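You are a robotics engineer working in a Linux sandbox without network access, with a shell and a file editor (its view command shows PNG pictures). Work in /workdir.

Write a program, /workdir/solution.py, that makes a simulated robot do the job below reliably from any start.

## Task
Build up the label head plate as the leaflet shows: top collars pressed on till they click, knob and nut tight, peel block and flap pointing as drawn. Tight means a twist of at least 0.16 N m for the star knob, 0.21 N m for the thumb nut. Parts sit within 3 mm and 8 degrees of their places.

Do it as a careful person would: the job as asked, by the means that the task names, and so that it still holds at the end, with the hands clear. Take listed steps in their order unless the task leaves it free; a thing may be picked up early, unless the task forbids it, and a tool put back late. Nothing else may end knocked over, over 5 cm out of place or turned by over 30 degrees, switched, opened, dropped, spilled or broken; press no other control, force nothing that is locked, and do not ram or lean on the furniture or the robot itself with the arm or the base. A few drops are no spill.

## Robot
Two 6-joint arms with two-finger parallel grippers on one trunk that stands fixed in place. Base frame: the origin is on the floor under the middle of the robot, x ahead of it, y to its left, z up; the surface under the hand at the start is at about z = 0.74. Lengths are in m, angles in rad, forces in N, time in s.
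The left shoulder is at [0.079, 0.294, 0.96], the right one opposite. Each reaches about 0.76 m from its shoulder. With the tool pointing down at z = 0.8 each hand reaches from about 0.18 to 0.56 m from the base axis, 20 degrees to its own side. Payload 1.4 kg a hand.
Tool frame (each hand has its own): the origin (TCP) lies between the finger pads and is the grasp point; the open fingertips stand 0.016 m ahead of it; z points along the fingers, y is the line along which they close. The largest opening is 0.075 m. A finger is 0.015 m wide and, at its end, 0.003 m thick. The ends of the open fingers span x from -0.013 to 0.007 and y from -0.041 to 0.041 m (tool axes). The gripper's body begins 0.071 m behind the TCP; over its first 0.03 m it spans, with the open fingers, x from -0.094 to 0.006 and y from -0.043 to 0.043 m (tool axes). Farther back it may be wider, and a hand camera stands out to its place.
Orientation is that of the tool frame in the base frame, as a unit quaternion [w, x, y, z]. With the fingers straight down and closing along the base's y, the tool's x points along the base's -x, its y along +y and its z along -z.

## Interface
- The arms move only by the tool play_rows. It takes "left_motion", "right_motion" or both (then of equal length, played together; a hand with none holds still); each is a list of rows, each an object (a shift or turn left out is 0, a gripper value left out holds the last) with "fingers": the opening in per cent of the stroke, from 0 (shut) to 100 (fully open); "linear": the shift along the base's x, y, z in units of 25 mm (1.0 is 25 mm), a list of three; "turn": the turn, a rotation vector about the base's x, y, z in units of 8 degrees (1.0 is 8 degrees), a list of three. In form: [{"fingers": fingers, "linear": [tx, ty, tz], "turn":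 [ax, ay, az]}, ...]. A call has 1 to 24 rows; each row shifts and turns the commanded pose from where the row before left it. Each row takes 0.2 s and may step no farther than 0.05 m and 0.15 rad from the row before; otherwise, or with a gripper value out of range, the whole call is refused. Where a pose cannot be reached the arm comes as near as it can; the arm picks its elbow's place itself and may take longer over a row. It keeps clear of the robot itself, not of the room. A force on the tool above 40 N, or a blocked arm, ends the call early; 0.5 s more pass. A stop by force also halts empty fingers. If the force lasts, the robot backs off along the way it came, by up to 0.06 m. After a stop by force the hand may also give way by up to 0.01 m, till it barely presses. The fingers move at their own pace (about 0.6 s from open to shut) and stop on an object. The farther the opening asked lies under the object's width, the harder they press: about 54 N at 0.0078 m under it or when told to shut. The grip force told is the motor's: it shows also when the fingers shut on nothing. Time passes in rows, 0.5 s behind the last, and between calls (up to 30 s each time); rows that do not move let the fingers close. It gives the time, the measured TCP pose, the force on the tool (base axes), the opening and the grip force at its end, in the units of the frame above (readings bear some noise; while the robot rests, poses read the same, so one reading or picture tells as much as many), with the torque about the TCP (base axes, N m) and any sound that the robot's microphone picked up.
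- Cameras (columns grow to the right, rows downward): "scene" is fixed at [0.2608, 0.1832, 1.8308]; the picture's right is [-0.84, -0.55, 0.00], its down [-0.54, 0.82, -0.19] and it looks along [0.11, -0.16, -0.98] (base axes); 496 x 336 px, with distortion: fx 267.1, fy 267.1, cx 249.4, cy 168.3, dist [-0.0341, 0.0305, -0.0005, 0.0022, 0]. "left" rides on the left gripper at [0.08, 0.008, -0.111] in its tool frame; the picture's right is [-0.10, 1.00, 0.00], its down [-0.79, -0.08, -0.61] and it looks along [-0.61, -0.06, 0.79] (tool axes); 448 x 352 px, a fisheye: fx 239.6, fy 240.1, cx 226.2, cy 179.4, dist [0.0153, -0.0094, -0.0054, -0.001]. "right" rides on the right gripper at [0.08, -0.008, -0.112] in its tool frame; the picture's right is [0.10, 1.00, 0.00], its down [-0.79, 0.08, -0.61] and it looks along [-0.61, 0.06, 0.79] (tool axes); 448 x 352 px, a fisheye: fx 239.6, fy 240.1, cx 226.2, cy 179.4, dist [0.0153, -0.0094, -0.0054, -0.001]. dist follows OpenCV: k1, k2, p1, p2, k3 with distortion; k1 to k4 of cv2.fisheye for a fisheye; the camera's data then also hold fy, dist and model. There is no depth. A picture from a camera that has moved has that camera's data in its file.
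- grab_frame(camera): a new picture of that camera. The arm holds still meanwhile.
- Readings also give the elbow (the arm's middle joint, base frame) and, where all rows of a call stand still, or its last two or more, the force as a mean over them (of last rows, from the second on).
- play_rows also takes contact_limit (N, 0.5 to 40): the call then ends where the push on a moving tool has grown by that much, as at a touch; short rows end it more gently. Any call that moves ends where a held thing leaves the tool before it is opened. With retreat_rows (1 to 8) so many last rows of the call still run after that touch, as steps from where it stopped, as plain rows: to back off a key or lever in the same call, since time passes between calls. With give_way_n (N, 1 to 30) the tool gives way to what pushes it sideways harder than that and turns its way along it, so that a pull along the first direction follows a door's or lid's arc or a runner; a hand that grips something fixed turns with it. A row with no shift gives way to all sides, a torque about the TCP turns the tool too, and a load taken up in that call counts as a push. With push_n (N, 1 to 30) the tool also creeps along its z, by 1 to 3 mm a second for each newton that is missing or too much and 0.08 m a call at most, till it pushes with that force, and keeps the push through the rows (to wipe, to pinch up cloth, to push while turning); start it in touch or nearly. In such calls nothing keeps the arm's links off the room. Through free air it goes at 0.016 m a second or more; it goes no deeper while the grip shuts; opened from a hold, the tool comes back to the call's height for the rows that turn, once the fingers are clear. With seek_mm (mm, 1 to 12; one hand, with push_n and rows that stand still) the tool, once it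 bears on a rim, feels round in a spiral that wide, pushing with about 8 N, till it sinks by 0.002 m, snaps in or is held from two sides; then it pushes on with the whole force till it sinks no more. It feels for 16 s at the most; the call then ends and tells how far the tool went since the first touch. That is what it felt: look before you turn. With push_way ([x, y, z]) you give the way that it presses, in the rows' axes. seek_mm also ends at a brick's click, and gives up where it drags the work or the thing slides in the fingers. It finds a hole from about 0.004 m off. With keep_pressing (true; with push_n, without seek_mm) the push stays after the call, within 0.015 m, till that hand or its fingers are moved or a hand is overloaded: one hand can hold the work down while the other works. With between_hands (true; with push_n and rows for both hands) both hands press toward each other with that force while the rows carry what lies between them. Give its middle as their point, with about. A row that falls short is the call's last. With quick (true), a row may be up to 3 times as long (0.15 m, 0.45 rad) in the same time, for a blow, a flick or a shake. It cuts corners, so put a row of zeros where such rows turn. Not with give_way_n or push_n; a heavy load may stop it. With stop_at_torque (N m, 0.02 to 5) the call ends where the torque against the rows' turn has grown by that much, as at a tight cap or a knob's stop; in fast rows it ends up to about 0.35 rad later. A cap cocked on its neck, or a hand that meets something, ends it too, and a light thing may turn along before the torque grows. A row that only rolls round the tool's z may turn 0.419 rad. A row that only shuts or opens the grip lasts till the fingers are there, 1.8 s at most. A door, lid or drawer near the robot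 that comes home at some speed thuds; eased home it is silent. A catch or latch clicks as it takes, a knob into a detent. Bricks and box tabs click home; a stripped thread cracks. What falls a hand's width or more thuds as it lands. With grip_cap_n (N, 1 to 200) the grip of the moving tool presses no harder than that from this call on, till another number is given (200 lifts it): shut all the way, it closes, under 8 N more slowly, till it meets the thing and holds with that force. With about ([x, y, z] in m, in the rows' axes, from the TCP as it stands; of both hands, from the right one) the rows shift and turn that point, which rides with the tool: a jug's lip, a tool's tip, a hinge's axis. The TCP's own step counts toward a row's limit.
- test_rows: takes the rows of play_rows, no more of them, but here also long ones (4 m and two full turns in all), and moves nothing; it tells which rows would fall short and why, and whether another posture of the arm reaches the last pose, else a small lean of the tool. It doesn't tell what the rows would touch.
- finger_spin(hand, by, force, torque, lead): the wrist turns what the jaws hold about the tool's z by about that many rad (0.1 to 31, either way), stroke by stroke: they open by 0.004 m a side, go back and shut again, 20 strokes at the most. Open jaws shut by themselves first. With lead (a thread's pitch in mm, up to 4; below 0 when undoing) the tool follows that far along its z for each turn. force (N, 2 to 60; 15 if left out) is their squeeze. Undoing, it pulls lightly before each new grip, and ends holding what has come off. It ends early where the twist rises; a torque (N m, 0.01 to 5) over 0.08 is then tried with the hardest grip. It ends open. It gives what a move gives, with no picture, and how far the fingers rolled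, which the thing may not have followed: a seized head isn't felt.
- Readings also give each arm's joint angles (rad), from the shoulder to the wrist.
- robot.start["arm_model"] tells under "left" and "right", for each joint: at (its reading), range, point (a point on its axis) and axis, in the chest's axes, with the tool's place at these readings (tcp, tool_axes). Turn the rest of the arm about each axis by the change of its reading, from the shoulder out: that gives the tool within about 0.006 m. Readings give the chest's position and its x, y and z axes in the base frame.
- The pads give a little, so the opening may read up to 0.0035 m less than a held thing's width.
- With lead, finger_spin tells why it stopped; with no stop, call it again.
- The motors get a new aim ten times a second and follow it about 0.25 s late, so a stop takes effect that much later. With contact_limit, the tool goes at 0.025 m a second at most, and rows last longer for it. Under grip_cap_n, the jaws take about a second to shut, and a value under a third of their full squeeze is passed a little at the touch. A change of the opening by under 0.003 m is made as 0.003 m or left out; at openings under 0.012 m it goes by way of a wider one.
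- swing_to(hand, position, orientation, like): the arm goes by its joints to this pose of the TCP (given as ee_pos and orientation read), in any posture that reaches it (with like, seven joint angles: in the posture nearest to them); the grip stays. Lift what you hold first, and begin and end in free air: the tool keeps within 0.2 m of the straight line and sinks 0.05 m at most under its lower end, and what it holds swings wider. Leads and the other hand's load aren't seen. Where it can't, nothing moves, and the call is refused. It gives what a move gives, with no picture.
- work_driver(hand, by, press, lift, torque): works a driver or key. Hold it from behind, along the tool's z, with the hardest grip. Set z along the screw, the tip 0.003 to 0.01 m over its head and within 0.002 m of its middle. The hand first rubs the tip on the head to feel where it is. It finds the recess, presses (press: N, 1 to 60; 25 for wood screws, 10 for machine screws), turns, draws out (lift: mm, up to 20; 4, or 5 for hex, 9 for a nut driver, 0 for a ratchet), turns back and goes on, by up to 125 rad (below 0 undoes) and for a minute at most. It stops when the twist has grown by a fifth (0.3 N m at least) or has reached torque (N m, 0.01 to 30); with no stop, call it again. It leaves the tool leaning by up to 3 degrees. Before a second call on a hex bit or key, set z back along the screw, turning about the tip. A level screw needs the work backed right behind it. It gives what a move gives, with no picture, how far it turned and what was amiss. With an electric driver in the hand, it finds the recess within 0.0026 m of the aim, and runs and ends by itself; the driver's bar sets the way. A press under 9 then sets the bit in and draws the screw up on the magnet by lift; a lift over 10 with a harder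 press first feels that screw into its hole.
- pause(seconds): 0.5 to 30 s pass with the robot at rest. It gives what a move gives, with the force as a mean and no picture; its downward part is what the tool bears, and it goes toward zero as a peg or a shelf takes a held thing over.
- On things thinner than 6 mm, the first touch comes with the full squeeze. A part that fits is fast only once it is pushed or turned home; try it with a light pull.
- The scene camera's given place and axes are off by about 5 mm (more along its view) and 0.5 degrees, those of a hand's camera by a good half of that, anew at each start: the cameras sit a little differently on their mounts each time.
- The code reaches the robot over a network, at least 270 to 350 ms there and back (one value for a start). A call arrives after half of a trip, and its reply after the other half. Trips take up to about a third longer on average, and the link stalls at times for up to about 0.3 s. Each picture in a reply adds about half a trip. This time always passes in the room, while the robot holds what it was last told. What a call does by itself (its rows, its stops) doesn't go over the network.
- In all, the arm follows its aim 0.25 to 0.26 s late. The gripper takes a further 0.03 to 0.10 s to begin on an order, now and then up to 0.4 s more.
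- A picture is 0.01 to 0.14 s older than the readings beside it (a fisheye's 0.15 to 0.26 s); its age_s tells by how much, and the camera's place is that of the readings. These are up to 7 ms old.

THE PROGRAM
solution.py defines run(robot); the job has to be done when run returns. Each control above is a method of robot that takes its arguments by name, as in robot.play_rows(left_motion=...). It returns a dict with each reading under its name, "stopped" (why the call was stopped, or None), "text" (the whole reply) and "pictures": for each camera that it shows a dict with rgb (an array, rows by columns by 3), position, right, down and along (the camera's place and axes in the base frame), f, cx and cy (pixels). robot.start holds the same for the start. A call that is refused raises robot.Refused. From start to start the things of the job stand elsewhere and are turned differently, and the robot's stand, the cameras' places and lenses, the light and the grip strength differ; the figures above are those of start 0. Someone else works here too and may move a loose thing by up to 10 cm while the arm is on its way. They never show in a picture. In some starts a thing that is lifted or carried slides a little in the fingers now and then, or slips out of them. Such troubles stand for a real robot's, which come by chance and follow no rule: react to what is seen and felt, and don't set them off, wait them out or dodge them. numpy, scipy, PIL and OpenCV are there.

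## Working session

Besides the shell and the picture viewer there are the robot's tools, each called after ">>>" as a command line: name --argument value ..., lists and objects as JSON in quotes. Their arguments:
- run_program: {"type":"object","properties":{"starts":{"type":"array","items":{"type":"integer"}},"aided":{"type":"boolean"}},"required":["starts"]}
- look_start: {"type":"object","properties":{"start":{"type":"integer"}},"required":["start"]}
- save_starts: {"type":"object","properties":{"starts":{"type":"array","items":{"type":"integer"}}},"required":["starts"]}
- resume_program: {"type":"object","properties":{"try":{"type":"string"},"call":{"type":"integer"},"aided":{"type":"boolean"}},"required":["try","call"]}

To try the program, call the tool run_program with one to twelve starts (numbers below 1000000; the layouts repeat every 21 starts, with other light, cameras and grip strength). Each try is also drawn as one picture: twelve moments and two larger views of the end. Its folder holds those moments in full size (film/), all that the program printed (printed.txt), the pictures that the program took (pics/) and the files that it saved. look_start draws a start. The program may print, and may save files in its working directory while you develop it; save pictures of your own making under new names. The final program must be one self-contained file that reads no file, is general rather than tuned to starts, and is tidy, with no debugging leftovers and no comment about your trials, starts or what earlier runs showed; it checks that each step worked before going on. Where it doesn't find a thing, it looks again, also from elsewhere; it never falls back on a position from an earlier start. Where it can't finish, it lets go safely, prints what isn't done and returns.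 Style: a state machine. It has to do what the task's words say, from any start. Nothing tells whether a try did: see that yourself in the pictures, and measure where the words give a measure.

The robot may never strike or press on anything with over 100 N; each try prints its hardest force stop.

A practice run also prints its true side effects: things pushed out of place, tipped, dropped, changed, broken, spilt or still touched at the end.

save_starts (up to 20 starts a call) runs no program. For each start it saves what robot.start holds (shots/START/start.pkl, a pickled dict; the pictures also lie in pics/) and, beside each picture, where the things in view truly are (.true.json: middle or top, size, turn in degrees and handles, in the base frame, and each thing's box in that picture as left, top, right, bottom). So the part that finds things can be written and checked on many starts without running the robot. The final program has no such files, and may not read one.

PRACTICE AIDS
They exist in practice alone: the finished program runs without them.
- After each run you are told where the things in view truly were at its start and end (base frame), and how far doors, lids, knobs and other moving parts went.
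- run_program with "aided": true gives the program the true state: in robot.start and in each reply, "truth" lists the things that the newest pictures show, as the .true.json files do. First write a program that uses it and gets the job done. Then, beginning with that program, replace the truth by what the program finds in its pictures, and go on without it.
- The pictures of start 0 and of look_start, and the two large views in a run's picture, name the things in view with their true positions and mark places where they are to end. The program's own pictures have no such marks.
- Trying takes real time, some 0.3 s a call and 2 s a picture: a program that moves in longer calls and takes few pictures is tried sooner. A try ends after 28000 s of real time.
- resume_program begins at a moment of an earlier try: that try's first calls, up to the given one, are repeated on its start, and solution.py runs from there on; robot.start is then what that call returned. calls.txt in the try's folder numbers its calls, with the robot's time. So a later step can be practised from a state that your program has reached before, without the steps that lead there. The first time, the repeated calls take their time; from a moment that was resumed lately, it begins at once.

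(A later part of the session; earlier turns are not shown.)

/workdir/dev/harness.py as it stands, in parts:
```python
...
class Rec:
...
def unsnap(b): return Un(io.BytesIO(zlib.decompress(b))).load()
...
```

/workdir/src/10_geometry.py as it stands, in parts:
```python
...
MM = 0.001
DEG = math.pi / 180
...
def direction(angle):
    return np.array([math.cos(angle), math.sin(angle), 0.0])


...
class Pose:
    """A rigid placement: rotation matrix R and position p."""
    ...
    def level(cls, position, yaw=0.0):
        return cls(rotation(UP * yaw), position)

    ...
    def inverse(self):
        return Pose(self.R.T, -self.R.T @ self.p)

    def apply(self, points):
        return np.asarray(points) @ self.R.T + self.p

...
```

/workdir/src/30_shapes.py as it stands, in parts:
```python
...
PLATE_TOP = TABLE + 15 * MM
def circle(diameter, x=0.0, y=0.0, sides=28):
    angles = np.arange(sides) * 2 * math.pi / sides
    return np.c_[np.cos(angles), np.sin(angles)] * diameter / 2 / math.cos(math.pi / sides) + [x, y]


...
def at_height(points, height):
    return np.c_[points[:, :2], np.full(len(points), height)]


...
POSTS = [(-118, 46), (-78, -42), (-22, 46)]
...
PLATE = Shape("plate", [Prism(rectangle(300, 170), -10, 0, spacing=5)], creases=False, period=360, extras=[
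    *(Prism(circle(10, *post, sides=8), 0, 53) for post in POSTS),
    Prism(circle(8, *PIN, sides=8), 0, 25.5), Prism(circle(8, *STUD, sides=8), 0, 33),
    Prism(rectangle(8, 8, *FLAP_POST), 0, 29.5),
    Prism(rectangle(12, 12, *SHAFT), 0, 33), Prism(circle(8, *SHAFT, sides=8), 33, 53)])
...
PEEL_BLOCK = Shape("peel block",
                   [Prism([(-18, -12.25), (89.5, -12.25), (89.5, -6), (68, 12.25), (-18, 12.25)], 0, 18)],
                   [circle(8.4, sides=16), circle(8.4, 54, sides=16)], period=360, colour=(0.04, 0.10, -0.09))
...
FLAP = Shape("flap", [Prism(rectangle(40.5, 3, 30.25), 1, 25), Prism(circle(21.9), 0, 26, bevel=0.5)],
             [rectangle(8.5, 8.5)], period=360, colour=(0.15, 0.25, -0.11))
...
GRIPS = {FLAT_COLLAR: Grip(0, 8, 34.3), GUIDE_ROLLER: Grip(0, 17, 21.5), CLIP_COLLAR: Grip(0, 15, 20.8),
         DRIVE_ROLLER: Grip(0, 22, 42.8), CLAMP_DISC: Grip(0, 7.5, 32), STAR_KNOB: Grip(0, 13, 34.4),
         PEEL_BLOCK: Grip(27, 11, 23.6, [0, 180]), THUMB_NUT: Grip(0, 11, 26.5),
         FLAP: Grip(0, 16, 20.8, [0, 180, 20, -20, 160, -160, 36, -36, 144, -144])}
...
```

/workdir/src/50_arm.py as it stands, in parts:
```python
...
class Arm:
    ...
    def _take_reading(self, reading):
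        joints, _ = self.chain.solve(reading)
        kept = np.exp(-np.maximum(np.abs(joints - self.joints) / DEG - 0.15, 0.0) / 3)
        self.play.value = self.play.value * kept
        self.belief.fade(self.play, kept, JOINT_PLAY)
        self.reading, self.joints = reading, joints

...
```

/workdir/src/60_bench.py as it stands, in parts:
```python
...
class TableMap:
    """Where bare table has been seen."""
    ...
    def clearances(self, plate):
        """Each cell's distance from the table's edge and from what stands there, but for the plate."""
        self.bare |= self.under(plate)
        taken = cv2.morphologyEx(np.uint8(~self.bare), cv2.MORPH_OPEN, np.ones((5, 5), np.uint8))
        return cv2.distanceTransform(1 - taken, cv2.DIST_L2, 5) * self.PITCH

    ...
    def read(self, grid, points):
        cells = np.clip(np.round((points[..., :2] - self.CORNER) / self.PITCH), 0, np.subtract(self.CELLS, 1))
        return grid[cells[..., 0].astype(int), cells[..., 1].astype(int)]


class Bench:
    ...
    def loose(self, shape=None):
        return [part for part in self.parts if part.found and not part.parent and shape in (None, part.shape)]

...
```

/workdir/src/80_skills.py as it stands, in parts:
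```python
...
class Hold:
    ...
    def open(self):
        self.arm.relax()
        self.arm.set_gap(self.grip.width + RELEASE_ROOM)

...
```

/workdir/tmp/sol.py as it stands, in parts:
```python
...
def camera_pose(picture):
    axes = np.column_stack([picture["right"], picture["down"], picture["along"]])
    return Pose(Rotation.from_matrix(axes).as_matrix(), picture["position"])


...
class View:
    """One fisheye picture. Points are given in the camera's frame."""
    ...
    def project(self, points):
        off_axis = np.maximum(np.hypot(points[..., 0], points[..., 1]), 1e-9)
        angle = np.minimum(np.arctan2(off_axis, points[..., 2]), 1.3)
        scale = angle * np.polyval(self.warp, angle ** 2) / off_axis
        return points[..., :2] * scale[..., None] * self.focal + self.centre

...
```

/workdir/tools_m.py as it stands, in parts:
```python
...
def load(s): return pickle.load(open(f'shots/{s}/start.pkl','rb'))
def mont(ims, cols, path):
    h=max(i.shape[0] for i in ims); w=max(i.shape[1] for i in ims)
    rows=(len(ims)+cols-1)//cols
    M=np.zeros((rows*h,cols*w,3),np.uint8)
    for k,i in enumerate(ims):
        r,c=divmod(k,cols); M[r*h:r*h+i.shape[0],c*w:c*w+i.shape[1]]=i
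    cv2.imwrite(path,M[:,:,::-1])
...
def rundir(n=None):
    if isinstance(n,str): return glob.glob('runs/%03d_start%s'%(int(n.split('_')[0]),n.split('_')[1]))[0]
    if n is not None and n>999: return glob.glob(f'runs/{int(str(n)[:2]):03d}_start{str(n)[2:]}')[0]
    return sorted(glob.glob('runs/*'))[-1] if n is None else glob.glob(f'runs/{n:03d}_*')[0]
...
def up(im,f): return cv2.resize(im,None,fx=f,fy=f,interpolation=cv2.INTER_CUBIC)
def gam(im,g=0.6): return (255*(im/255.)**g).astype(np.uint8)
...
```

>>> run_program --starts '[0,3,4,7]' --aided true

```text
start 0: the program ran to its end; ended at 488 s after 200 calls; force stops 0; side effects: none; picture: runs/025_start0/film.png
truly, at the start (base frame, m): label head plate middle [0.523, 0.032, 0.774], turned -94.0 degrees; flat collar middle [0.472, 0.449, 0.75], turned -114.0 degrees; guide roller middle [0.534, 0.421, 0.757], turned -114.0 degrees; flat collar middle [0.445, 0.388, 0.75], turned -114.0 degrees; guide roller middle [0.507, 0.36, 0.757], turned -114.0 degrees; flat collar middle [0.418, 0.328, 0.75], turned -114.0 degrees; guide roller middle [0.48, 0.3, 0.757], turned -114.0 degrees; drive roller middle [0.523, -0.222, 0.761], turned -99.0 degrees; clamp disc middle [0.513, -0.287, 0.748], turned -99.0 degrees; peel block middle [0.585, -0.268, 0.753], turned -99.0 degrees; wipe-down flap middle [0.651, -0.269, 0.757], turned -99.0 degrees; clip-on collar middle [0.596, 0.392, 0.753], turned -24.0 degrees; clip-on collar middle [0.569, 0.332, 0.753], turned -24.0 degrees; clip-on collar middle [0.542, 0.272, 0.753], turned -24.0 degrees; star knob middle [0.503, -0.348, 0.753], turned -9.0 degrees; thumb nut middle [0.632, -0.373, 0.752], turned -9.0 degrees
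truly, at the end (base frame, m): label head plate middle [0.388, 0.009, 0.774], turned -98.0 degrees; flat collar middle [0.358, 0.092, 0.761], turned -171.0 degrees; guide roller middle [0.534, 0.421, 0.757], turned -114.0 degrees; flat collar middle [0.451, 0.119, 0.761], turned -155.0 degrees; guide roller middle [0.507, 0.36, 0.757], turned -114.0 degrees; flat collar middle [0.437, 0.024, 0.761], turned -153.0 degrees; guide roller middle [0.48, 0.3, 0.757], turned -114.0 degrees; drive roller middle [0.523, -0.222, 0.761], turned -99.0 degrees; clamp disc middle [0.513, -0.287, 0.748], turned -99.0 degrees; peel block middle [0.585, -0.268, 0.753], turned -99.0 degrees; wipe-down flap middle [0.651, -0.269, 0.757], turned -99.0 degrees; clip-on collar middle [0.596, 0.392, 0.753], turned -24.0 degrees; clip-on collar middle [0.569, 0.332, 0.753], turned -24.0 degrees; clip-on collar middle [0.542, 0.272, 0.753], turned -24.0 degrees; star knob middle [0.503, -0.348, 0.753], turned -9.0 degrees; thumb nut middle [0.632, -0.373, 0.752], turned -9.0 degrees
not done: guide roller, guide roller, guide roller, clip-on collar, clip-on collar, clip-on collar, drive roller, clamp disc, star knob, peel block, thumb nut, flap
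calls 201 pics 90 t 488.1 real 298

start 3: the program ran to its end; ended at 668 s after 270 calls; force stops 0; side effects: none; picture: runs/025_start3/film.png
truly, at the start (base frame, m): label head plate middle [0.388, -0.161, 0.774], turned -6.0 degrees; flat collar middle [0.457, 0.153, 0.75], turned -80.0 degrees; guide roller middle [0.524, 0.165, 0.757], turned -80.0 degrees; flat collar middle [0.468, 0.088, 0.75], turned -80.0 degrees; guide roller middle [0.535, 0.1, 0.757], turned -80.0 degrees; flat collar middle [0.479, 0.023, 0.75], turned -80.0 degrees; guide roller middle [0.546, 0.035, 0.757], turned -80.0 degrees; drive roller middle [0.309, -0.345, 0.761], turned -90.0 degrees; clamp disc middle [0.308, -0.411, 0.748], turned -90.0 degrees; peel block middle [0.377, -0.381, 0.753], turned -90.0 degrees; wipe-down flap middle [0.443, -0.373, 0.757], turned -90.0 degrees; clip-on collar middle [0.591, 0.176, 0.753], turned 10.0 degrees; clip-on collar middle [0.602, 0.111, 0.753], turned 10.0 degrees; clip-on collar middle [0.613, 0.046, 0.753], turned 10.0 degrees; star knob middle [0.308, -0.473, 0.753], turned 0.0 degrees; thumb nut middle [0.44, -0.478, 0.752], turned 0.0 degrees
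truly, at the end (base frame, m): label head plate middle [0.37, 0.009, 0.774], turned -73.0 degrees; flat collar middle [0.408, 0.043, 0.761], turned -96.0 degrees; guide roller middle [0.552, 0.207, 0.757], turned -74.0 degrees; flat collar middle [0.307, 0.072, 0.761], turned -97.0 degrees; guide roller middle [0.571, 0.143, 0.757], turned -74.0 degrees; flat collar middle [0.381, 0.136, 0.761], turned -46.0 degrees; guide roller middle [0.589, 0.08, 0.757], turned -74.0 degrees; drive roller middle [0.309, -0.345, 0.761], turned -90.0 degrees; clamp disc middle [0.308, -0.411, 0.748], turned -90.0 degrees; peel block middle [0.377, -0.381, 0.753], turned -90.0 degrees; wipe-down flap middle [0.443, -0.373, 0.757], turned -90.0 degrees; clip-on collar middle [0.618, 0.227, 0.753], turned 17.0 degrees; clip-on collar middle [0.636, 0.163, 0.753], turned 16.0 degrees; clip-on collar middle [0.655, 0.099, 0.753], turned 16.0 degrees; star knob middle [0.308, -0.473, 0.753], turned 0.0 degrees; thumb nut middle [0.44, -0.478, 0.752], turned 0.0 degrees
not done: guide roller, guide roller, guide roller, clip-on collar, clip-on collar, clip-on collar, drive roller, clamp disc, star knob, peel block, thumb nut, flap
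calls 271 pics 111 t 667.4 real 385

start 4: the program ran to its end; ended at 508 s after 234 calls; force stops 0; side effects: none; picture: runs/025_start4/film.png
truly, at the start (base frame, m): label head plate middle [0.386, -0.171, 0.774], turned -169.0 degrees; flat collar middle [0.386, 0.15, 0.75], turned -95.0 degrees; guide roller middle [0.454, 0.144, 0.757], turned -95.0 degrees; flat collar middle [0.38, 0.084, 0.75], turned -95.0 degrees; guide roller middle [0.448, 0.078, 0.757], turned -95.0 degrees; flat collar middle [0.374, 0.018, 0.75], turned -95.0 degrees; guide roller middle [0.442, 0.012, 0.757], turned -95.0 degrees; drive roller middle [0.378, -0.38, 0.761], turned -79.0 degrees; clamp disc middle [0.39, -0.445, 0.748], turned -79.0 degrees; peel block middle [0.451, -0.402, 0.753], turned -79.0 degrees; wipe-down flap middle [0.514, -0.38, 0.757], turned -79.0 degrees; clip-on collar middle [0.522, 0.138, 0.753], turned -5.0 degrees; clip-on collar middle [0.516, 0.072, 0.753], turned -5.0 degrees; clip-on collar middle [0.51, 0.006, 0.753], turned -5.0 degrees; star knob middle [0.402, -0.506, 0.753], turned 11.0 degrees; thumb nut middle [0.532, -0.484, 0.752], turned 11.0 degrees
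truly, at the end (base frame, m): label head plate middle [0.395, -0.177, 0.774], turned -172.0 degrees; flat collar middle [0.423, -0.22, 0.761], turned -136.0 degrees; guide roller middle [0.459, 0.141, 0.757], turned -95.0 degrees; flat collar middle [0.467, -0.125, 0.761], turned -67.0 degrees; guide roller middle [0.453, 0.075, 0.757], turned -96.0 degrees; flat collar middle [0.518, -0.207, 0.761], turned -126.0 degrees; guide roller middle [0.446, 0.01, 0.757], turned -96.0 degrees; drive roller middle [0.378, -0.38, 0.761], turned -79.0 degrees; clamp disc middle [0.39, -0.445, 0.748], turned -79.0 degrees; peel block middle [0.451, -0.402, 0.753], turned -79.0 degrees; wipe-down flap middle [0.514, -0.38, 0.757], turned -79.0 degrees; clip-on collar middle [0.527, 0.134, 0.753], turned -5.0 degrees; clip-on collar middle [0.52, 0.069, 0.753], turned -5.0 degrees; clip-on collar middle [0.514, 0.003, 0.753], turned -6.0 degrees; star knob middle [0.402, -0.506, 0.753], turned 11.0 degrees; thumb nut middle [0.532, -0.484, 0.752], turned 11.0 degrees
not done: guide roller, guide roller, guide roller, clip-on collar, clip-on collar, clip-on collar, drive roller, clamp disc, star knob, peel block, thumb nut, flap
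calls 235 pics 119 t 507.8 real 331

start 7: the program ran to its end; ended at 626 s after 274 calls; force stops 3, the hardest at 40 N; side effects: none; picture: runs/025_start7/film.png
truly, at the start (base frame, m): label head plate middle [0.354, -0.184, 0.774], turned 156.0 degrees; flat collar middle [0.477, 0.241, 0.75], turned -105.0 degrees; guide roller middle [0.543, 0.224, 0.757], turned -105.0 degrees; flat collar middle [0.46, 0.177, 0.75], turned -105.0 degrees; guide roller middle [0.526, 0.16, 0.757], turned -105.0 degrees; flat collar middle [0.444, 0.113, 0.75], turned -105.0 degrees; guide roller middle [0.509, 0.096, 0.757], turned -105.0 degrees; drive roller middle [0.372, -0.441, 0.761], turned -97.0 degrees; clamp disc middle [0.363, -0.507, 0.748], turned -97.0 degrees; peel block middle [0.435, -0.485, 0.753], turned -97.0 degrees; wipe-down flap middle [0.501, -0.484, 0.757], turned -97.0 degrees; clip-on collar middle [0.608, 0.207, 0.753], turned -15.0 degrees; clip-on collar middle [0.592, 0.143, 0.753], turned -15.0 degrees; clip-on collar middle [0.575, 0.079, 0.753], turned -15.0 degrees; star knob middle [0.356, -0.568, 0.753], turned -7.0 degrees; thumb nut middle [0.486, -0.589, 0.752], turned -7.0 degrees
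truly, at the end (base frame, m): label head plate middle [0.405, -0.055, 0.774], turned 157.0 degrees; flat collar middle [0.493, -0.047, 0.761], turned -137.0 degrees; guide roller middle [0.543, 0.224, 0.757], turned -105.0 degrees; flat collar middle [0.408, -0.106, 0.761], turned -137.0 degrees; guide roller middle [0.526, 0.16, 0.757], turned -104.0 degrees; flat collar middle [0.496, -0.143, 0.761], turned -137.0 degrees; guide roller middle [0.51, 0.096, 0.757], turned -104.0 degrees; drive roller middle [0.372, -0.441, 0.761], turned -97.0 degrees; clamp disc middle [0.363, -0.507, 0.748], turned -97.0 degrees; peel block middle [0.435, -0.485, 0.753], turned -97.0 degrees; wipe-down flap middle [0.501, -0.484, 0.757], turned -97.0 degrees; clip-on collar middle [0.609, 0.207, 0.753], turned -15.0 degrees; clip-on collar middle [0.592, 0.143, 0.753], turned -14.0 degrees; clip-on collar middle [0.576, 0.079, 0.753], turned -14.0 degrees; star knob middle [0.356, -0.568, 0.753], turned -7.0 degrees; thumb nut middle [0.486, -0.589, 0.752], turned -7.0 degrees
not done: guide roller, guide roller, guide roller, clip-on collar, clip-on collar, clip-on collar, drive roller, clamp disc, star knob, peel block, thumb nut, flap
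calls 275 pics 119 t 625.9 real 395
```

```bash
cd /workdir; cut -c1-190 runs/025_start0/trace.txt
```

```text
   0    0 FIND_PLATE flat collar 1 
   3   10   see r plate F n129 q0.61 s3.1/n155 q0.50 s2.0 err[-523.  -32. -755.] yaw94.0 lean0/0
   5   15   see r plate T n157 q0.99 s2.9/n154 q1.00 s0.0 err[ 28.4 -13.2  -0. ] yaw-5.2 lean0/0
   5   15 CALIBRATE flat collar 1 
   7   19   see r plate T n154 q0.99 s2.2 err[20.  -4.9 -0. ] yaw0.2 lean0/0
  10   24   see r plate T n136 q1.00 s1.3 err[19.6 -6.5 -0. ] yaw-0.2 lean0/0
  14   34   see r plate T n167 q0.99 s2.3 err[18.2 -2.3 -0. ] yaw-0.0 lean0/0
  16   39   see r plate T n139 q0.99 s1.6 err[19.7 -1.8 -0. ] yaw-0.1 lean0/0
  18   43   see r plate T n140 q1.00 s1.0 err[19.9 -1.8 -0. ] yaw-0.2 lean0/0
  23   62   see l plate T n163 q0.98 s1.4/n161 q0.99 s0.0 err[ 8.6 -2.4 -0. ] yaw-0.1 lean0/0
  25   68   see l plate T n156 q1.00 s1.6 err[ 6.9 -2.1 -0. ] yaw-0.2 lean0/0
  29   77   see l plate T n118 q0.99 s1.0 err[ 6.1 -2.  -0. ] yaw-0.2 lean0/0
  32   82   see l plate T n140 q1.00 s1.1 err[ 5.9 -2.3 -0. ] yaw-0.2 lean0/0
  35   86   see l plate T n143 q1.00 s0.8 err[ 5.7 -2.2 -0. ] yaw-0.2 lean0/0
  35   86 SURVEY flat collar 1 
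  40  104   see r plate T n142 q1.00 s1.6 err[ 6. -1. -0.] yaw-0.0 lean0/0
  40  104   stock drer clsc stob peck flap
  40  104     odd drive roller [ 529.5 -222.6  744. ] err[ 6.5 -0.6 -0. ] yaw-13.0 lean0/0
  40  104     odd clamp disc [ 518.1 -288.2  744. ] err[ 5.1 -1.2  0.5] yaw-0.0 lean0/0
  40  104     odd star knob [ 508.4 -349.7  744. ] err[ 5.4 -1.7  0.5] yaw-0.7 lean0/0
  42  111   see r plate T n150 q1.00 s1.2 err[ 6.5 -0.9  0.1] yaw0.1 lean0/0
  42  111   stock drer clsc stob peck flap
  45  118   see r plate T n88 q1.00 s1.4 err[ 6.7 -1.1  0.1] yaw0.1 lean0/0
  45  118   stock drer clsc stob peck flap
  48  125   see r plate T n116 q1.00 s1.4 err[ 6.7 -1.   0.1] yaw0.1 lean0/0
  48  125   stock drer clsc stob peck flap
  52  140   see l plate T n157 q0.99 s3.5 err[ 5.4 -1.   0.1] yaw0.2 lean0/0
  52  140   stock flar flar guer guer guer clar clar clar drer clsc stob peck flap
  52  140     odd flat collar [477.1 450.  744. ] err[5.1 1.  0. ] yaw0.0 lean0/0
  52  140     odd guide roller [512.2 360.9 744. ] err[ 5.2  0.9 -0. ] yaw0.0 lean0/0
  52  140     odd guide roller [539.8 421.7 744. ] err[ 5.8  0.7 -0. ] yaw-0.0 lean0/0
  52  140     odd clip-on collar [575.1 332.8 744. ] err[6.1 0.8 0.5] yaw-0.0 lean0/0
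  52  140     odd clip-on collar [547.8 271.9 744. ] err[ 5.8 -0.1  0.5] yaw-0.0 lean0/0
  54  147   see l plate T n154 q1.00 s1.6 err[ 5.4 -1.   0.2] yaw0.2 lean0/0
  54  147   stock flar flar guer guer guer clar clar clar drer clsc stob peck flap
  57  153   see l plate T n118 q1.00 s2.4 err[ 5.3 -1.   0.2] yaw0.3 lean0/0
  57  153   stock flar flar guer guer guer clar clar clar drer clsc stob peck flap
  59  161   see l plate T n108 q0.99 s2.0 err[ 5.3 -1.   0.2] yaw0.3 lean0/0
  59  161   stock flar flar flar guer guer guer clar clar clar drer clsc stob peck flap
  59  161   cpu 19
  59  161 ARRANGE flat collar 1 
  64  180   see r plate T n133 q0.99 s1.0 err[ 5.4 -1.   0.2] yaw0.3 lean0/0
  71  200   drag right [ -4. -44.  15.] [-173.9  -46.6    0. ] [528.4  30.9 755.2] -94 -> [391.5  14.6 755. ] -86
  71  200 FIND_PLATE flat collar 2 
  77  219   see l plate T n158 q1.00 s1.8 err[ 4.7 -1.2  0.1] yaw-0.3 lean0/0
  77  219 ARRANGE flat collar 2 
  77  219 CALIBRATE flat collar 2 
  80  222   see l plate T n162 q1.00 s0.7 err[ 4.8 -1.1  0.1] yaw-0.3 lean0/0
  82  228   see l plate T n168 q1.00 s1.5 err[ 5.4 -1.1  0.2] yaw-0.2 lean0/0
  86  237   see l plate T n104 q0.98 s1.3 err[ 5.5 -1.2  0.2] yaw-0.2 lean0/0
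  89  243   see l plate T n140 q0.99 s1.9 err[ 6.1 -0.8  0.2] yaw-0.1 lean0/0
  92  247   see l plate T n142 q0.99 s0.7 err[ 6.  -0.8  0.2] yaw-0.1 lean0/0
  98  266   see r plate T n156 q0.99 s1.1 err[ 5.6 -0.8  0.1] yaw-0.2 lean0/0
 101  272   see r plate T n130 q0.99 s1.8 err[ 5.5 -1.1  0.1] yaw-0.2 lean0/0
 104  281   see r plate T n164 q1.00 s1.7 err[ 5.4 -1.2  0.1] yaw-0.2 lean0/0
 107  287   see r plate T n137 q1.00 s1.1 err[ 5.4 -1.   0.1] yaw-0.2 lean0/0
 110  291   see r plate T n137 q0.99 s0.9 err[ 5.4 -1.1  0.1] yaw-0.2 lean0/0
 110  291 CHOOSE flat collar 1 
 110  291 PICK flat collar 1 left tilt0 swing-0 [449.2 389.3 744. ]
 114  307   see l plate N n22 q0.55 s1.1 err[ 5.4 -1.1  0.1] yaw-0.2 lean0/0
 114  307   stock flar flar flar guer guer guer clar clar clar drer clsc stob peck flap
 114  307     odd flat collar [477. 450. 744.] err[5. 1. 0.] yaw0.0 lean0/0
 114  307     odd guide roller [539.2 420.9 744. ] err[ 5.2 -0.1 -0. ] yaw-0.0 lean0/0
 114  307     odd guide roller [512.6 361.3 744. ] err[ 5.6  1.3 -0. ] yaw0.0 lean0/0
 116  312   see l plate N n0 q0.00 s0.0 err[ 5.3 -1.1  0.1] yaw-0.2 lean0/0 | flat  T n104 q0.92 s0.4 c0.5 err[3.6 0.3 0. ] yaw-0.0 lean0/0
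 118  315   see l plate N n0 q0.00 s0.0 err[ 5.4 -1.1  0.2] yaw-0.2 lean0/0 | flat  T n104 q0.84 s3.1 c0.7 err[3.5 0.8 0. ] yaw-0.0 lean0/0
 119  318   close True gap34.6 [-1.   0.   9.1]
 121  320   see l plate N n21 q0.62 s1.2 err[ 5.5 -1.1  0.2] yaw-0.2 lean0/0 | flat  T n73 q0.86 s0.6 c0.7 err[3.4 0.4 0.4] yaw-0.0 lean1/1
 121  320 CARRY flat collar 1 
 124  326   see l plate T n139 q1.00 s1.0 err[ 5.4 -1.   0.1] yaw-0.2 lean0/0 | flat  T n73 q0.81 s0.3 c0.3 err[ 5.1 -2.   0.7] yaw0.0 lean1/1
 124  326 INSERT flat collar 1 
 126  330   see l plate T n130 q1.00 s0.9 err[ 5.4 -1.   0.1] yaw-0.2 lean0/0 | flat  T n73 q0.84 s0.3 c0.3 err[ 5.3 -2.   0.6] yaw0.0 lean0/0
 129  333   see l plate T n126 q0.99 s0.7 err[ 5.3 -1.   0.1] yaw-0.2 lean0/0 | flat  T n73 q0.79 s0.2 c0.4 err[ 4.3 -1.4  0.4] yaw-0.0 lean0/0
 129  333   hover  at[-0.4 -0.5 57.4] lean0.1 yaw-0.0 gap34.6 F[0.7 0.3 0.3] M-0.01
 130  340   wriggle  at[ 0.2 -0.5 43. ] lean0.1 yaw-0.1 gap34.6 F[-0.8  0.8  0.4] M-0.04
 130  340 SEAT flat collar 1 
 131  345 RELEASE flat collar 1 
 133  350 VERIFY flat collar 1 
 134  350   see l plate T n154 q1.00 s1.2 err[ 5.3 -1.   0.1] yaw-0.2 lean0/0
 134  350   sits True n80 q0.82 s0.5 c0.1 share 0.77 [ 0.1 -0.1  1.3 -0.   0.   0. ] err[ 4.7 -0.8  0. ] yaw-0.0 lean0/0
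 134  350 CHOOSE flat collar 1 
 134  350 PICK flat collar 1 left tilt0 swing0 [477.2 449.8 744. ]
 137  356   see l plate N n0 q0.00 s0.0 err[ 5.3 -1.   0.1] yaw-0.2 lean0/0
 137  356   stock flar flar guer guer guer clar clar clar drer clsc stob peck flap
 140  361   see l plate N n0 q0.00 s0.0 err[ 5.3 -1.1  0.1] yaw-0.2 lean0/0 | flat  T n104 q0.98 s0.8 c0.5 err[3.4 1.6 0. ] yaw-0.0 lean0/0
 142  365   see l plate N n0 q0.00 s0.0 err[ 5.4 -1.1  0.1] yaw-0.2 lean0/0 | flat  T n104 q0.87 s0.9 c0.7 err[3.2 1.7 0. ] yaw-0.0 lean0/0
 143  367   close True gap34.0 [-1.1  0.   9.2]
 145  370   see l plate N n0 q0.00 s0.0 err[ 5.4 -1.1  0.1] yaw-0.2 lean0/0 | flat  T n73 q0.85 s0.8 c0.6 err[3.1 1.2 1.1] yaw-0.0 lean1/1
 145  370 CARRY flat collar 1 
 148  377   see l plate T n137 q1.00 s0.4 err[ 5.4 -1.1  0.1] yaw-0.2 lean0/0 | flat  T n73 q0.86 s0.6 c0.3 err[ 5.3 -2.2  0.4] yaw-0.0 lean1/1
 148  377 INSERT flat collar 1 
 150  380   see l plate T n136 q0.99 s0.6 err[ 5.4 -1.1  0.1] yaw-0.2 lean0/0 | flat  T n73 q0.88 s0.5 c0.3 err[ 5.  -2.2  0.6] yaw-0.0 lean0/0
 153  384   see l plate T n135 q0.99 s1.2 err[ 5.4 -1.1  0.1] yaw-0.2 lean0/0 | flat  T n73 q0.86 s0.4 c0.3 err[ 5.2 -2.3  0.3] yaw0.0 lean0/1
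 153  384   hover  at[-0.3 -1.9 58.2] lean0.3 yaw0.1 gap34.0 F[-0.8  0.3  0.5] M-0.03
 154  391   wriggle  at[ 0.3  0.1 46. ] lean0.3 yaw-0.3 gap34.0 F[ 0.  -0.4  0.7] M0.01
 154  391 SEAT flat collar 1 
 155  395 RELEASE flat collar 1 
 157  400 VERIFY flat collar 1 
 159  400   see l plate T n138 q1.00 s0.9 err[ 5.4 -1.1  0.1] yaw-0.2 lean0/0
 159  400   sits True n56 q0.84 s1.1 c0.1 share 0.54 [ 0.1 -0.5  1.8 -0.   0.   0. ] err[ 4.9 -0.9  0.1] yaw0.0 lean0/0
 159  400 CHOOSE flat collar 1 
 159  400 PICK flat collar 1 left tilt0 swing-0 [421.3 328.1 744. ]
 161  406   see l plate T n64 q1.00 s2.1 err[ 5.2 -0.7 -0. ] yaw-0.2 lean0/0
 161  406   stock flar guer guer guer clar clar clar drer clsc stob peck flap
 163  411   see l plate T n50 q0.98 s1.2 err[ 5.2 -0.6 -0. ] yaw-0.2 lean0/0 | flat  T n104 q0.95 s1.2 c0.3 err[ 3.5 -0.2  0. ] yaw-0.0 lean0/0
 165  414   see l plate T n42 q0.90 s0.7 err[ 5.2 -0.6 -0. ] yaw-0.2 lean0/0 | flat  T n104 q0.81 s0.4 c0.4 err[ 3.4 -0.2  0. ] yaw-0.0 lean0/0
 166  416   close True gap34.8 [-0.5 -0.  10.8]
 168  419   see l plate T n60 q0.98 s0.6 err[ 5.2 -0.6 -0.1] yaw-0.2 lean0/0 | flat  T n73 q0.85 s0.6 c0.5 err[ 4.3 -0.1 -0.4] yaw0.0 lean1/1
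 168  419 CARRY flat collar 1 
 172  426   see l plate T n117 q1.00 s1.4 err[ 5.2 -0.6 -0. ] yaw-0.2 lean0/0 | flat  T n74 q0.80 s0.6 c0.5 err[ 5.6 -1.6 -0.3] yaw0.0 lean1/1
 172  426 INSERT flat collar 1 
 175  430   see l plate T n114 q1.00 s0.7 err[ 5.2 -0.7 -0.1] yaw-0.2 lean0/0 | flat  T n74 q0.84 s0.3 c0.5 err[ 5.4 -1.6 -0.2] yaw0.0 lean0/1
 178  434   see l plate T n111 q0.99 s0.8 err[ 5.2 -0.7 -0.1] yaw-0.2 lean0/0 | flat  T n74 q0.86 s0.2 c0.5 err[ 5.  -1.7 -0.7] yaw-0.0 lean0/1
 178  434   hover  at[-0.7  0.  57.4] lean0.4 yaw-0.0 gap34.8 F[ 1.3 -0.7 -0.8] M-0.02
 179  440   wriggle  at[ 0.6  0.7 51.5] lean0.7 yaw0.0 gap34.8 F[ 2.1 -1.6  1.4] M-0.01
 179  440   touches  at[ 0.6  0.7 51.9] lean0.7 yaw0.0 gap34.8 F[ 2.1 -1.6  1.4] M-0.01
 179  440 INSERT flat collar 2 
 181  443   see l plate T n111 q1.00 s1.1 err[ 5.2 -0.7 -0.1] yaw-0.2 lean0/0 | flat  T n74 q0.86 s0.2 c0.5 err[ 4.7 -0.9  0.2] yaw-0.0 lean1/1
 183  446   see l plate T n110 q1.00 s2.3 err[ 5.2 -0.7 -0.1] yaw-0.2 lean0/0 | flat  T n74 q0.89 s0.1 c0.5 err[ 5.1 -1.   0.2] yaw0.0 lean1/1
 183  446   hover  at[ 1.5  0.4 60.3] lean0.6 yaw-0.1 gap34.8 F[ 1.5 -1.2 -0.3] M0.01
 185  453   wriggle  at[ 2.4  2.7 52.5] lean1.5 yaw-0.1 gap34.8 F[-2.7  2.   2.9] M0.02
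 185  453   touches  at[ 2.4  2.7 52.5] lean1.5 yaw-0.1 gap34.8 F[-2.7  2.   2.9] M0.02
 185  453 INSERT flat collar 3 
 188  456   see l plate T n115 q1.00 s1.0 err[ 5.2 -0.7 -0.1] yaw-0.2 lean0/0 | flat  T n74 q0.85 s0.1 c0.5 err[ 5.1 -0.7  0.1] yaw-0.0 lean1/0
 191  460   see l plate T n111 q1.00 s1.5 err[ 5.2 -0.7 -0.1] yaw-0.2 lean0/0 | flat  T n74 q0.89 s0.2 c0.5 err[ 5.8 -0.9  0.2] yaw-0.0 lean0/0
 191  460   hover  at[ 1.5  0.1 59.4] lean0.1 yaw-0.2 gap34.8 F[-0.4 -0.5 -0.3] M0.05
 193  469   wriggle  at[-0.6  0.  32.7] lean0.7 yaw-0.1 gap34.8 F[ 1.3 -1.2 -0.8] M-0.03
 193  469 SEAT flat collar 1 
 194  473 RELEASE flat collar 1 
 196  477 VERIFY flat collar 1 
 198  477   see l plate T n130 q0.99 s1.7 err[ 5.2 -0.7 -0.1] yaw-0.2 lean0/0
 198  477   sits True n80 q0.84 s0.6 c0.2 share 0.77 [ 0.2  0.3  0.7  0.  -0.  -0. ] err[ 4.9 -0.4 -0.2] yaw-0.0 lean0/0
 198  477 FINISH guide roller 0 
```

```bash
cd /workdir; for s in 3 4 7; do echo == $s; grep -v ' see ' runs/025_start$s/trace.txt | cut -c1-170 | sed '/PICK/,$d'; done
```

```text
== 3
   0    0 FIND_PLATE flat collar 1 
   8   18 CALIBRATE flat collar 1 
  41   89 SURVEY flat collar 1 
  46  108   stock flap
  46  108     odd flap [ 428. -360.  744.] err[-15.   -6.3  -0. ] yaw-0.0 lean0/0
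  48  115   stock flar flar guer clar flap
  51  122   stock flar flar guer clar flap
  53  129   stock flar flar guer clar drer clsc stob peck thut flap
  53  129     odd drive roller [ 293.5 -351.7  744. ] err[-15.5  -6.7  -0. ] yaw0.1 lean0/0
  53  129     odd clamp disc [ 292.9 -418.3  744. ] err[-15.1  -7.3   0.5] yaw-0.0 lean0/0
  53  129     odd star knob [ 292.9 -480.6  744. ] err[-15.1  -7.6   0.5] yaw-0.9 lean0/0
  53  129     odd peel block [ 362.  -352.1  744. ] err[-15.   -6.4  -0. ] yaw-0.1 lean0/0
  53  129     odd flap [ 427.1 -360.1  744. ] err[-15.9  -6.4  -0. ] yaw-0.1 lean0/0
  57  145   stock flar flar flar guer guer guer clar clar clar drer clsc stob peck thut flap
  57  145     odd flat collar [441.6 146.3 744. ] err[-15.4  -6.7   0. ] yaw-0.0 lean0/0
  57  145     odd guide roller [509.2 157.7 744. ] err[-14.8  -7.3  -0. ] yaw-0.0 lean0/0
  59  152   stock flar flar flar guer guer guer clar clar clar drer clsc stob peck thut flap
  59  152     odd flat collar [463.3  17.6 744. ] err[-15.7  -5.4   0. ] yaw0.0 lean0/0
  59  152     odd flat collar [452.  83. 744.] err[-16.  -5.   0.] yaw0.0 lean0/0
  59  152     odd flat collar [440.6 148.5 744. ] err[-16.4  -4.5   0. ] yaw-0.0 lean0/0
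  59  152     odd guide roller [519.3  94.9 744. ] err[-15.7  -5.1  -0. ] yaw0.0 lean0/0
  59  152     odd guide roller [508.2 160.2 744. ] err[-15.8  -4.8  -0. ] yaw0.0 lean0/0
  62  158   stock flar flar flar guer guer guer clar clar clar drer clsc stob peck thut flap
  64  165   stock flar flar flar guer guer guer clar clar clar drer clsc stob peck thut flap
  64  165   cpu 19
  64  165 ARRANGE flat collar 1 
  75  198   drag left [-78. -42.  30.] [  0. 300.   0.] [ 372.3 -166.3  755.2] -6 -> [369.    3.9 755. ] -77
  75  198 FIND_PLATE flat collar 2 
  77  202 ARRANGE flat collar 2 
  89  236   drag right [ -4. -44.  15.] [-52.  30.   0.] [385.6   8.8 755. ] -67 -> [356.8  23.  755. ] -72
  89  236 FIND_PLATE flat collar 3 
  95  254 ARRANGE flat collar 3 
 106  289   drag right [-22.  46.  30.] [-15.5 -58.    0. ] [357.9  21.7 755. ] -72 -> [353.5   4.2 755. ] -75
 106  289 FIND_PLATE flat collar 4 
 112  307 ARRANGE flat collar 4 
 124  342   drag right [-22.  46.  30.] [-15. -26.   0.] [354.    4.1 755.1] -73 -> [355.2   4.2 755. ] -74
 124  342 FIND_PLATE flat collar 5 
 130  360 ARRANGE flat collar 5 
 142  394   drag right [-22.  46.  30.] [-15. -26.   0.] [354.    4.4 755. ] -73 -> [353.4   4.  755. ] -73
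 142  394 FIND_PLATE flat collar 6 
 148  413 ARRANGE flat collar 6 
 148  413 CALIBRATE flat collar 2 
 181  483 CHOOSE flat collar 1 
== 4
   0    0 FIND_PLATE flat collar 1 
  10   19 CALIBRATE flat collar 1 
  44   93 SURVEY flat collar 1 
  50  112   stock peck flap
  50  112     odd peel block [ 446.4 -362.6  744. ] err[ 2.1  4.8 -0. ] yaw1.0 lean0/0
  53  120   stock flar guer guer guer clar peck flap
  53  120     odd flat collar [373.1  24.9 744. ] err[-0.9  6.9  0. ] yaw0.0 lean0/0
  53  120     odd guide roller [441.7  19.  744. ] err[-0.3  7.  -0. ] yaw-0.0 lean0/0
  56  128   stock flar flar guer guer guer clar peck flap
  59  136   stock flar flar guer guer guer clar drer clsc stob peck flap
  59  136     odd clamp disc [ 392.4 -440.4  744. ] err[2.4 4.6 0.5] yaw-0.0 lean0/0
  59  136     odd peel block [ 446.4 -362.1  744. ] err[ 2.2  5.2 -0. ] yaw1.0 lean0/0
  64  152   stock flar flar flar guer guer guer clar clar clar drer clsc stob peck flap
  64  152     odd flat collar [380.6  91.2 744. ] err[0.6 7.2 0. ] yaw0.0 lean0/0
  67  159   stock flar flar flar guer guer guer clar clar clar drer clsc stob peck flap
  67  159     odd guide roller [453.4 149.2 744. ] err[-0.6  5.2 -0. ] yaw-0.0 lean0/0
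  67  159     odd clip-on collar [522.  143.6 744. ] err[0.  5.6 0.5] yaw0.0 lean0/0
  70  166   stock flar flar flar guer guer guer clar clar clar drer clsc stob peck flap
  70  166     odd flat collar [386.1 155.  744. ] err[0.1 5.  0. ] yaw-0.0 lean0/0
  72  173   stock flar flar flar guer guer guer clar clar clar drer clsc stob peck flap
  72  173   cpu 19
  72  173 ARRANGE flat collar 1 
  83  204   drag right [ -4. -44.  15.] [29.  -7.8  0. ] [ 386.6 -166.   755.3] -168 -> [ 390.5 -168.7  755. ] -169
  83  204 FIND_PLATE flat collar 2 
  86  207 ARRANGE flat collar 2 
  95  227   drag right [-78. -42.  30.] [ 26. -15.   0.] [ 389.2 -168.2  755.2] -169 -> [ 396.  -174.1  755. ] -174
  95  227 FIND_PLATE flat collar 3 
  98  231 ARRANGE flat collar 3 
  98  231 CALIBRATE flat collar 2 
 132  304 CHOOSE flat collar 1 
== 7
   0    0 FIND_PLATE flat collar 1 
  10   19 CALIBRATE flat collar 1 
  42   91 SURVEY flat collar 1 
  47  110   stock 
  50  117   stock flar clar
  53  124   stock flar clar
  56  132   stock flar clar drer clsc peck
  56  132     odd drive roller [ 361.7 -444.8  744. ] err[-10.3  -3.8  -0. ] yaw-11.4 lean0/0
  60  148   stock flar flar flar guer guer guer clar clar clar drer clsc peck
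  60  148     odd flat collar [429.9 115.8 744. ] err[-14.1   2.8  -0. ] yaw0.0 lean0/0
  60  148     odd flat collar [446.6 179.1 744. ] err[-13.4   2.1  -0. ] yaw0.0 lean0/0
  60  148     odd flat collar [463.4 242.7 744. ] err[-13.6   1.7  -0. ] yaw-0.0 lean0/0
  60  148     odd guide roller [528.9 225.5 744. ] err[-14.1   1.5  -0. ] yaw-0.0 lean0/0
  60  148     odd guide roller [511.9 161.8 744. ] err[-14.1   1.8  -0. ] yaw-0.0 lean0/0
  63  154   stock flar flar flar guer guer guer clar clar clar drer clsc peck
  63  154     odd flat collar [462.6 242.4 744. ] err[-14.4   1.4   0. ] yaw0.0 lean0/0
  63  154     odd flat collar [446.3 177.9 744. ] err[-13.7   0.9   0. ] yaw0.0 lean0/0
  63  154     odd flat collar [430.  113.5 744. ] err[-14.    0.5   0. ] yaw-0.0 lean0/0
  63  154     odd guide roller [512.5 161.  744. ] err[-13.5   1.   -0. ] yaw-0.0 lean0/0
  63  154     odd guide roller [496.3  96.7 744. ] err[-12.7   0.7  -0. ] yaw-0.0 lean0/0
  63  154     odd guide roller [529.2 225.6 744. ] err[-13.8   1.6  -0. ] yaw-0.0 lean0/0
  66  162   stock flar flar flar guer guer guer clar clar clar drer clsc peck
  68  169   stock flar flar flar guer guer guer clar clar clar drer clsc peck
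  68  169   cpu 18
  68  169 ARRANGE flat collar 1 
  79  202   drag right [-78. -42.  30.] [103.9 -60.    0. ] [ 340.7 -176.6  755.2] 156 -> [ 402.6 -207.2  755. ] 145
  79  202 FIND_PLATE flat collar 2 
  81  206 ARRANGE flat collar 2 
  89  226   drag right [-118.   46.   30.] [ 0. 90.  0.] [ 399.9 -204.3  755.1] 143 -> [ 389.8 -153.5  755. ] 160
  89  226 FIND_PLATE flat collar 3 
  91  230 ARRANGE flat collar 3 
 100  252   drag right [ -4. -44.  15.] [-23.3  86.9   0. ] [ 399.9 -144.8  755.1] 154 -> [394.4 -95.9 755. ] 161
 100  252 FIND_PLATE flat collar 4 
 102  255 ARRANGE flat collar 4 
 111  275   drag right [-22.  46.  30.] [-15.5  58.    0. ] [396.2 -99.7 755.1] 160 -> [383.5 -57.7 755. ] 158
 111  275 FIND_PLATE flat collar 5 
 113  278 ARRANGE flat collar 5 
 121  297   drag right [-118.   46.   30.] [15. 26.  0.] [387.3 -58.3 755.1] 155 -> [391.4 -55.6 755. ] 159
 121  297 FIND_PLATE flat collar 6 
 124  301 ARRANGE flat collar 6 
 124  301 CALIBRATE flat collar 2 
 156  372 CHOOSE flat collar 1 
```

View /workdir/runs/025_start3/film.png

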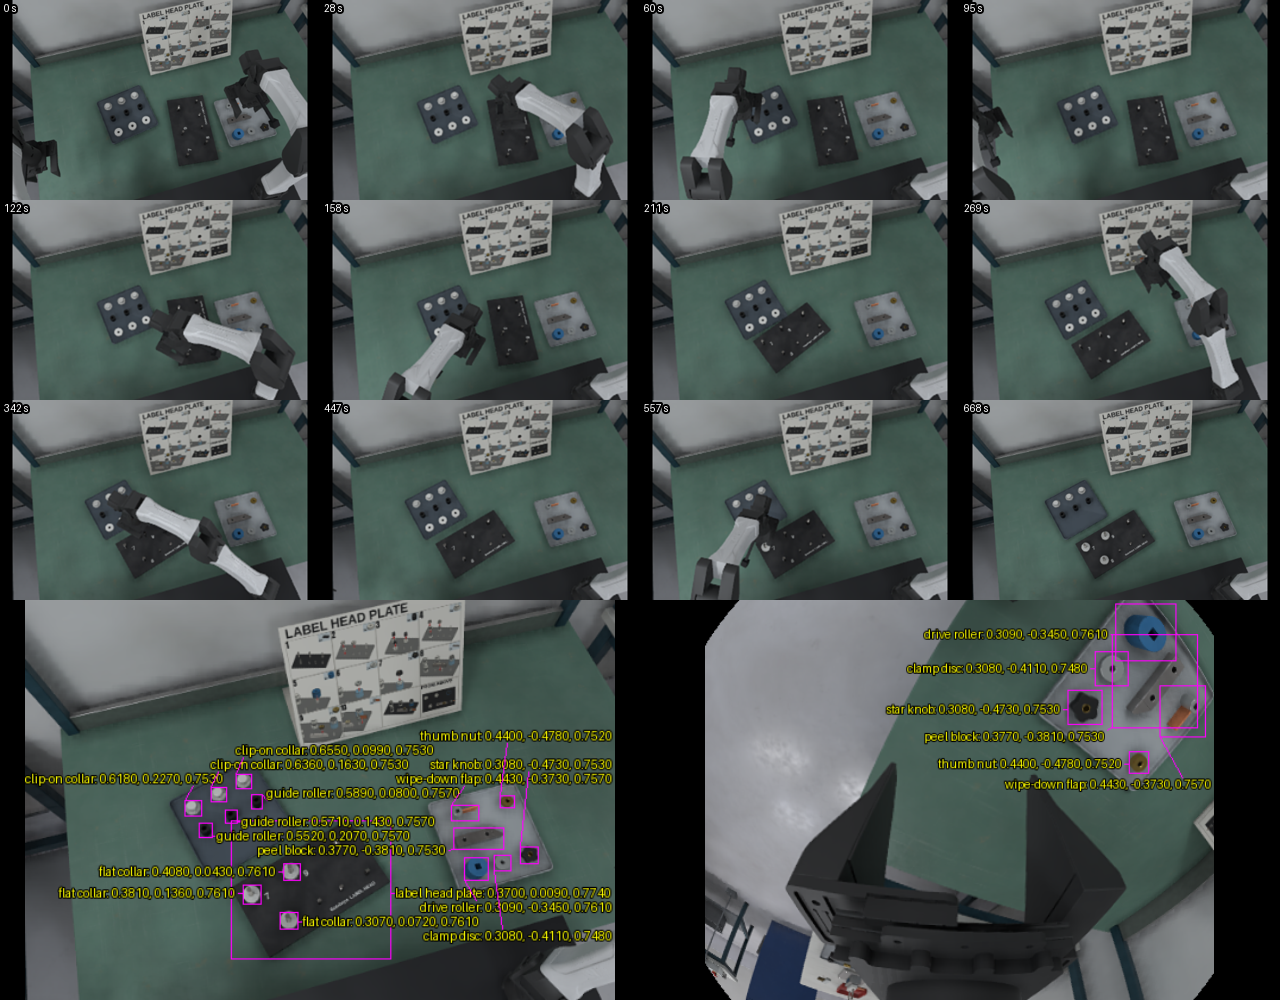

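```bash
cd /workdir; cat > dev/lib.py <<'EOF'
import sys, os, pickle, glob, time, subprocess
sys.path[:0]=['/workdir']
import tools_m as M
exec(subprocess.check_output('cat /workdir/src/*.py'+('' if os.environ.get('BARE') else ' /workdir/dev/harness.py'),shell=True).decode())
np.set_printoptions(precision=2, suppress=True, linewidth=170)
class Fake:
    Refused=type('Refused',(Exception,),{})
    def __init__(s,start): s.start=start
SH={'label head plate':PLATE,'wipe-down flap':FLAP,**{s.name:s for s in GRIPS}}
def tpose(t):
    sh=SH[t['name']]; y=t['yaw']*DEG; c=np.array(t['centre'],float); c[2]=PLATE_TOP if sh is PLATE else t['foot_top_z'][0]
    c-=direction(y)*{FLAP:.0193,PEEL_BLOCK:.0353}.get(sh,0)
    return Pose.level(c,y)
def setview(arm,rep):
    pic=rep['pictures'][arm.side]; arm._take_reading(camera_pose(pic)@arm.nominal_mount.inverse()); return View(arm,pic)
def overlay(rgb,items,z=3,box=None):
    im=M.up(M.gam(rgb,0.7),z).copy()
    for px,ed,st in items:
        for p,e,s in zip(px,ed,st):
            cv2.circle(im,tuple(((p+.5)*z*16-8).astype(int)),12,(255,0,0),-1,shift=4)
            if s: cv2.circle(im,tuple(((e+.5)*z*16-8).astype(int)),10,(0,255,0),-1,shift=4)
    if box is not None: x,y,w=[int(v*z) for v in box]; im=np.pad(im,((w,w),(w,w),(0,0)))[y:y+2*w,x:x+2*w]
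    return im
def fitpx(f): return f.view.project(f.pose.apply(f.points)),f.edges,f.strong
def snaps(run): return pickle.load(open(M.rundir(run)+'/snaps.pkl','rb'))
def jobat(run,state=None,call=None,k=0):
    global REC
    REC=Rec(Fake(M.load(0))); S=snaps(run)
    key=[x for x in S if state in (None,x[1]) and call in (None,x[0])][k]
    return unsnap(S[key])[0]
def mapim(b,extra=()):
    m=b.map; im=np.zeros(TableMap.CELLS+(3,),np.uint8); im[m.bare]=(0,90,0)
    im=cv2.resize(np.ascontiguousarray(im[::-1,::-1][:,30:310]),None,fx=2,fy=2,interpolation=cv2.INTER_NEAREST)
    px=lambda P:np.int32(np.c_[(.7-P[:,1])*400,(.85-P[:,0])*400])
    for pose,col in [(b.plate.pose,(255,0,0)),*extra]:
        cv2.polylines(im,[px(pose.apply(PLATE.prisms[0].top))],True,col,1)
        for p in px(pose.apply(at_height(np.array(POSTS)*MM,0))): cv2.circle(im,tuple(p),2,col,-1)
    for p in b.loose(): cv2.circle(im,tuple(px(p.pose.p[None])[0]),3,(255,255,255),-1)
    return im
EOF
cat > tmp/a.py <<'EOF'
exec(open('dev/lib.py').read())
ims=[]
for s in (0,3,4,7):
    j=jobat('25_%d'%s,'ARRANGE'); b=j.bench; ims.append(mapim(b))
    print(s,b.map.read(b.map.clearances(b.plate.pose),b.plate.pose.apply(PLATE.prisms[0].rim[::5]))*1e3)
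M.mont(ims,2,'tmp/a.png')
EOF
python tmp/a.py; grep -B3 -A3 STOPPED runs/025_start7/trace.txt | cut -c1-220
```

```text
0 [ 75.91  98.86 123.86 145.81 169.77 191.74 200.84 189.75 171.81 146.81 126.86 106.94  87.98  71.94  62.95  55.    55.    50.    25.98   5.     5.    15.98  28.    42.95
  54.92  48.94  42.97  24.98  15.    21.    42.95  57.94  51.97  45.    45.98  53.95  61.92  70.91]
3 [  5.    28.97  52.95  60.    60.    55.    55.    50.    50.    45.    47.95  48.94  63.    82.92 105.86 101.98  82.92  73.94  65.    70.98  79.91  67.95  65.    62.95
  71.94  84.   103.92 120.83 142.8  136.88 123.84 112.88  87.88  64.92  42.97  21.97   5.     0.  ]
4 [30.   35.   40.98 50.   56.97 65.   73.94 80.   87.95 97.88 81.89 68.94 60.   35.98 14.    5.    5.   10.   15.98 24.98 48.94 69.92 68.94 70.   70.91 70.98 70.91 70.98
 71.97 71.97 80.   91.97 89.92 85.91 85.98 90.   65.   40.  ]
7 [107.88 130.91 148.94 171.97 185.83 180.75 180.75 175.75 171.88 167.78 155.   134.92 108.94 100.    90.    76.89  54.92  28.97   5.     5.     5.     5.    20.    45.
  65.    91.97 109.92 115.   107.95 100.    94.92  97.88 124.84 150.   166.81 155.   136.88 114.84]
 216  507   wriggle  at[-3.   1.7 54.2] lean1.2 yaw-0.0 gap34.5 F[-9.2  7.4  2.2] M0.00
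 216  507   touches  at[-2.7  1.6 53.3] lean1.1 yaw-0.0 gap34.5 F[-9.2  7.4  2.2] M0.00
 216  507 INSERT flat collar 3 
 217  508   STOPPED stopped in row 3 (left hand): the force on the tool passed its limit at 40 N (the readings are from after the stop); the commanded pose is now the mea
 219  508   see l plate T n69 q0.90 s1.6 err[-7.7 -3.4 -0.1] yaw0.6 lean0/0 | flat  T n78 q0.58 s0.6 c0.5 err[-4.5 -3.8  0.3] yaw-0.0 lean1/3
 221  512   see l plate T n72 q0.88 s1.4 err[-7.7 -3.4 -0.1] yaw0.6 lean0/0 | flat  T n78 q0.59 s0.7 c0.5 err[-3.5 -5.   1.1] yaw0.0 lean0/3
 221  512   hover  at[ 0.7  1.  54.2] lean0.2 yaw-0.0 gap34.5 F[ 1.1 -0.6 -0.6] M-0.02
--
 226  523   see l plate F n114 q0.36 s0.9/n89 q0.43 s5.1 err[-7.7 -3.4 -0.1] yaw0.6 lean0/0 | flat  T n78 q0.58 s0.5 c0.5 err[-11.4   2.6  -7.9] yaw0.0 lean2/3
 230  527   see l plate T n74 q0.99 s3.4 err[-7.2 -3.3 -0.1] yaw0.6 lean0/0 | flat  T n78 q0.56 s0.5 c0.5 err[-7.7 -2.4  1. ] yaw-0.0 lean0/2
 230  527   hover  at[ 3.7  0.6 56.1] lean0.3 yaw-0.0 gap34.5 F[-0.7  0.1 -0.5] M0.05
 232  536   STOPPED stopped in row 3 (left hand): the force on the tool passed its limit at 40 N (the readings are from after the stop); the commanded pose is now the mea
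 232  536   wriggle  at[ 0.5  0.3 54.6] lean0.5 yaw0.1 gap34.5 F[ 0.1 -0.5  1.6] M0.00
 232  536   touches  at[ 0.9  0.1 53.4] lean0.3 yaw0.1 gap34.5 F[ 0.1 -0.5  1.6] M0.00
 232  536 INSERT flat collar 5 
--
 237  542   hover  at[ 3.  -0.1 53.7] lean0.1 yaw-0.0 gap34.5 F[0.2 0.  0. ] M-0.02
 239  550   wriggle  at[ 0.2  0.2 26.7] lean0.3 yaw-0.2 gap34.5 F[-19.4  16.8  -2.1] M-0.01
 239  550 SEAT flat collar 1 
 240  552   STOPPED stopped in row 3 (left hand): the force on the tool passed its limit at 40 N (the readings are from after the stop); the commanded pose is now the mea
 241  556   wriggle  at[ 5.1 -1.4 -1.8] lean1.3 yaw-0.1 gap34.5 F[ 4.5 -2.9  5.9] M-0.03
 242  556   see l plate T n66 q0.91 s3.5 err[-7.2 -3.1 -0. ] yaw0.5 lean0/0 | flat  T n52 q0.42 s0.2 c0.7/n43 q0.93 s0.9 c0.6 err[-9.4 -1.5  0.7] yaw0.0 lean4/2
 242  556 RELEASE flat collar 1 
```

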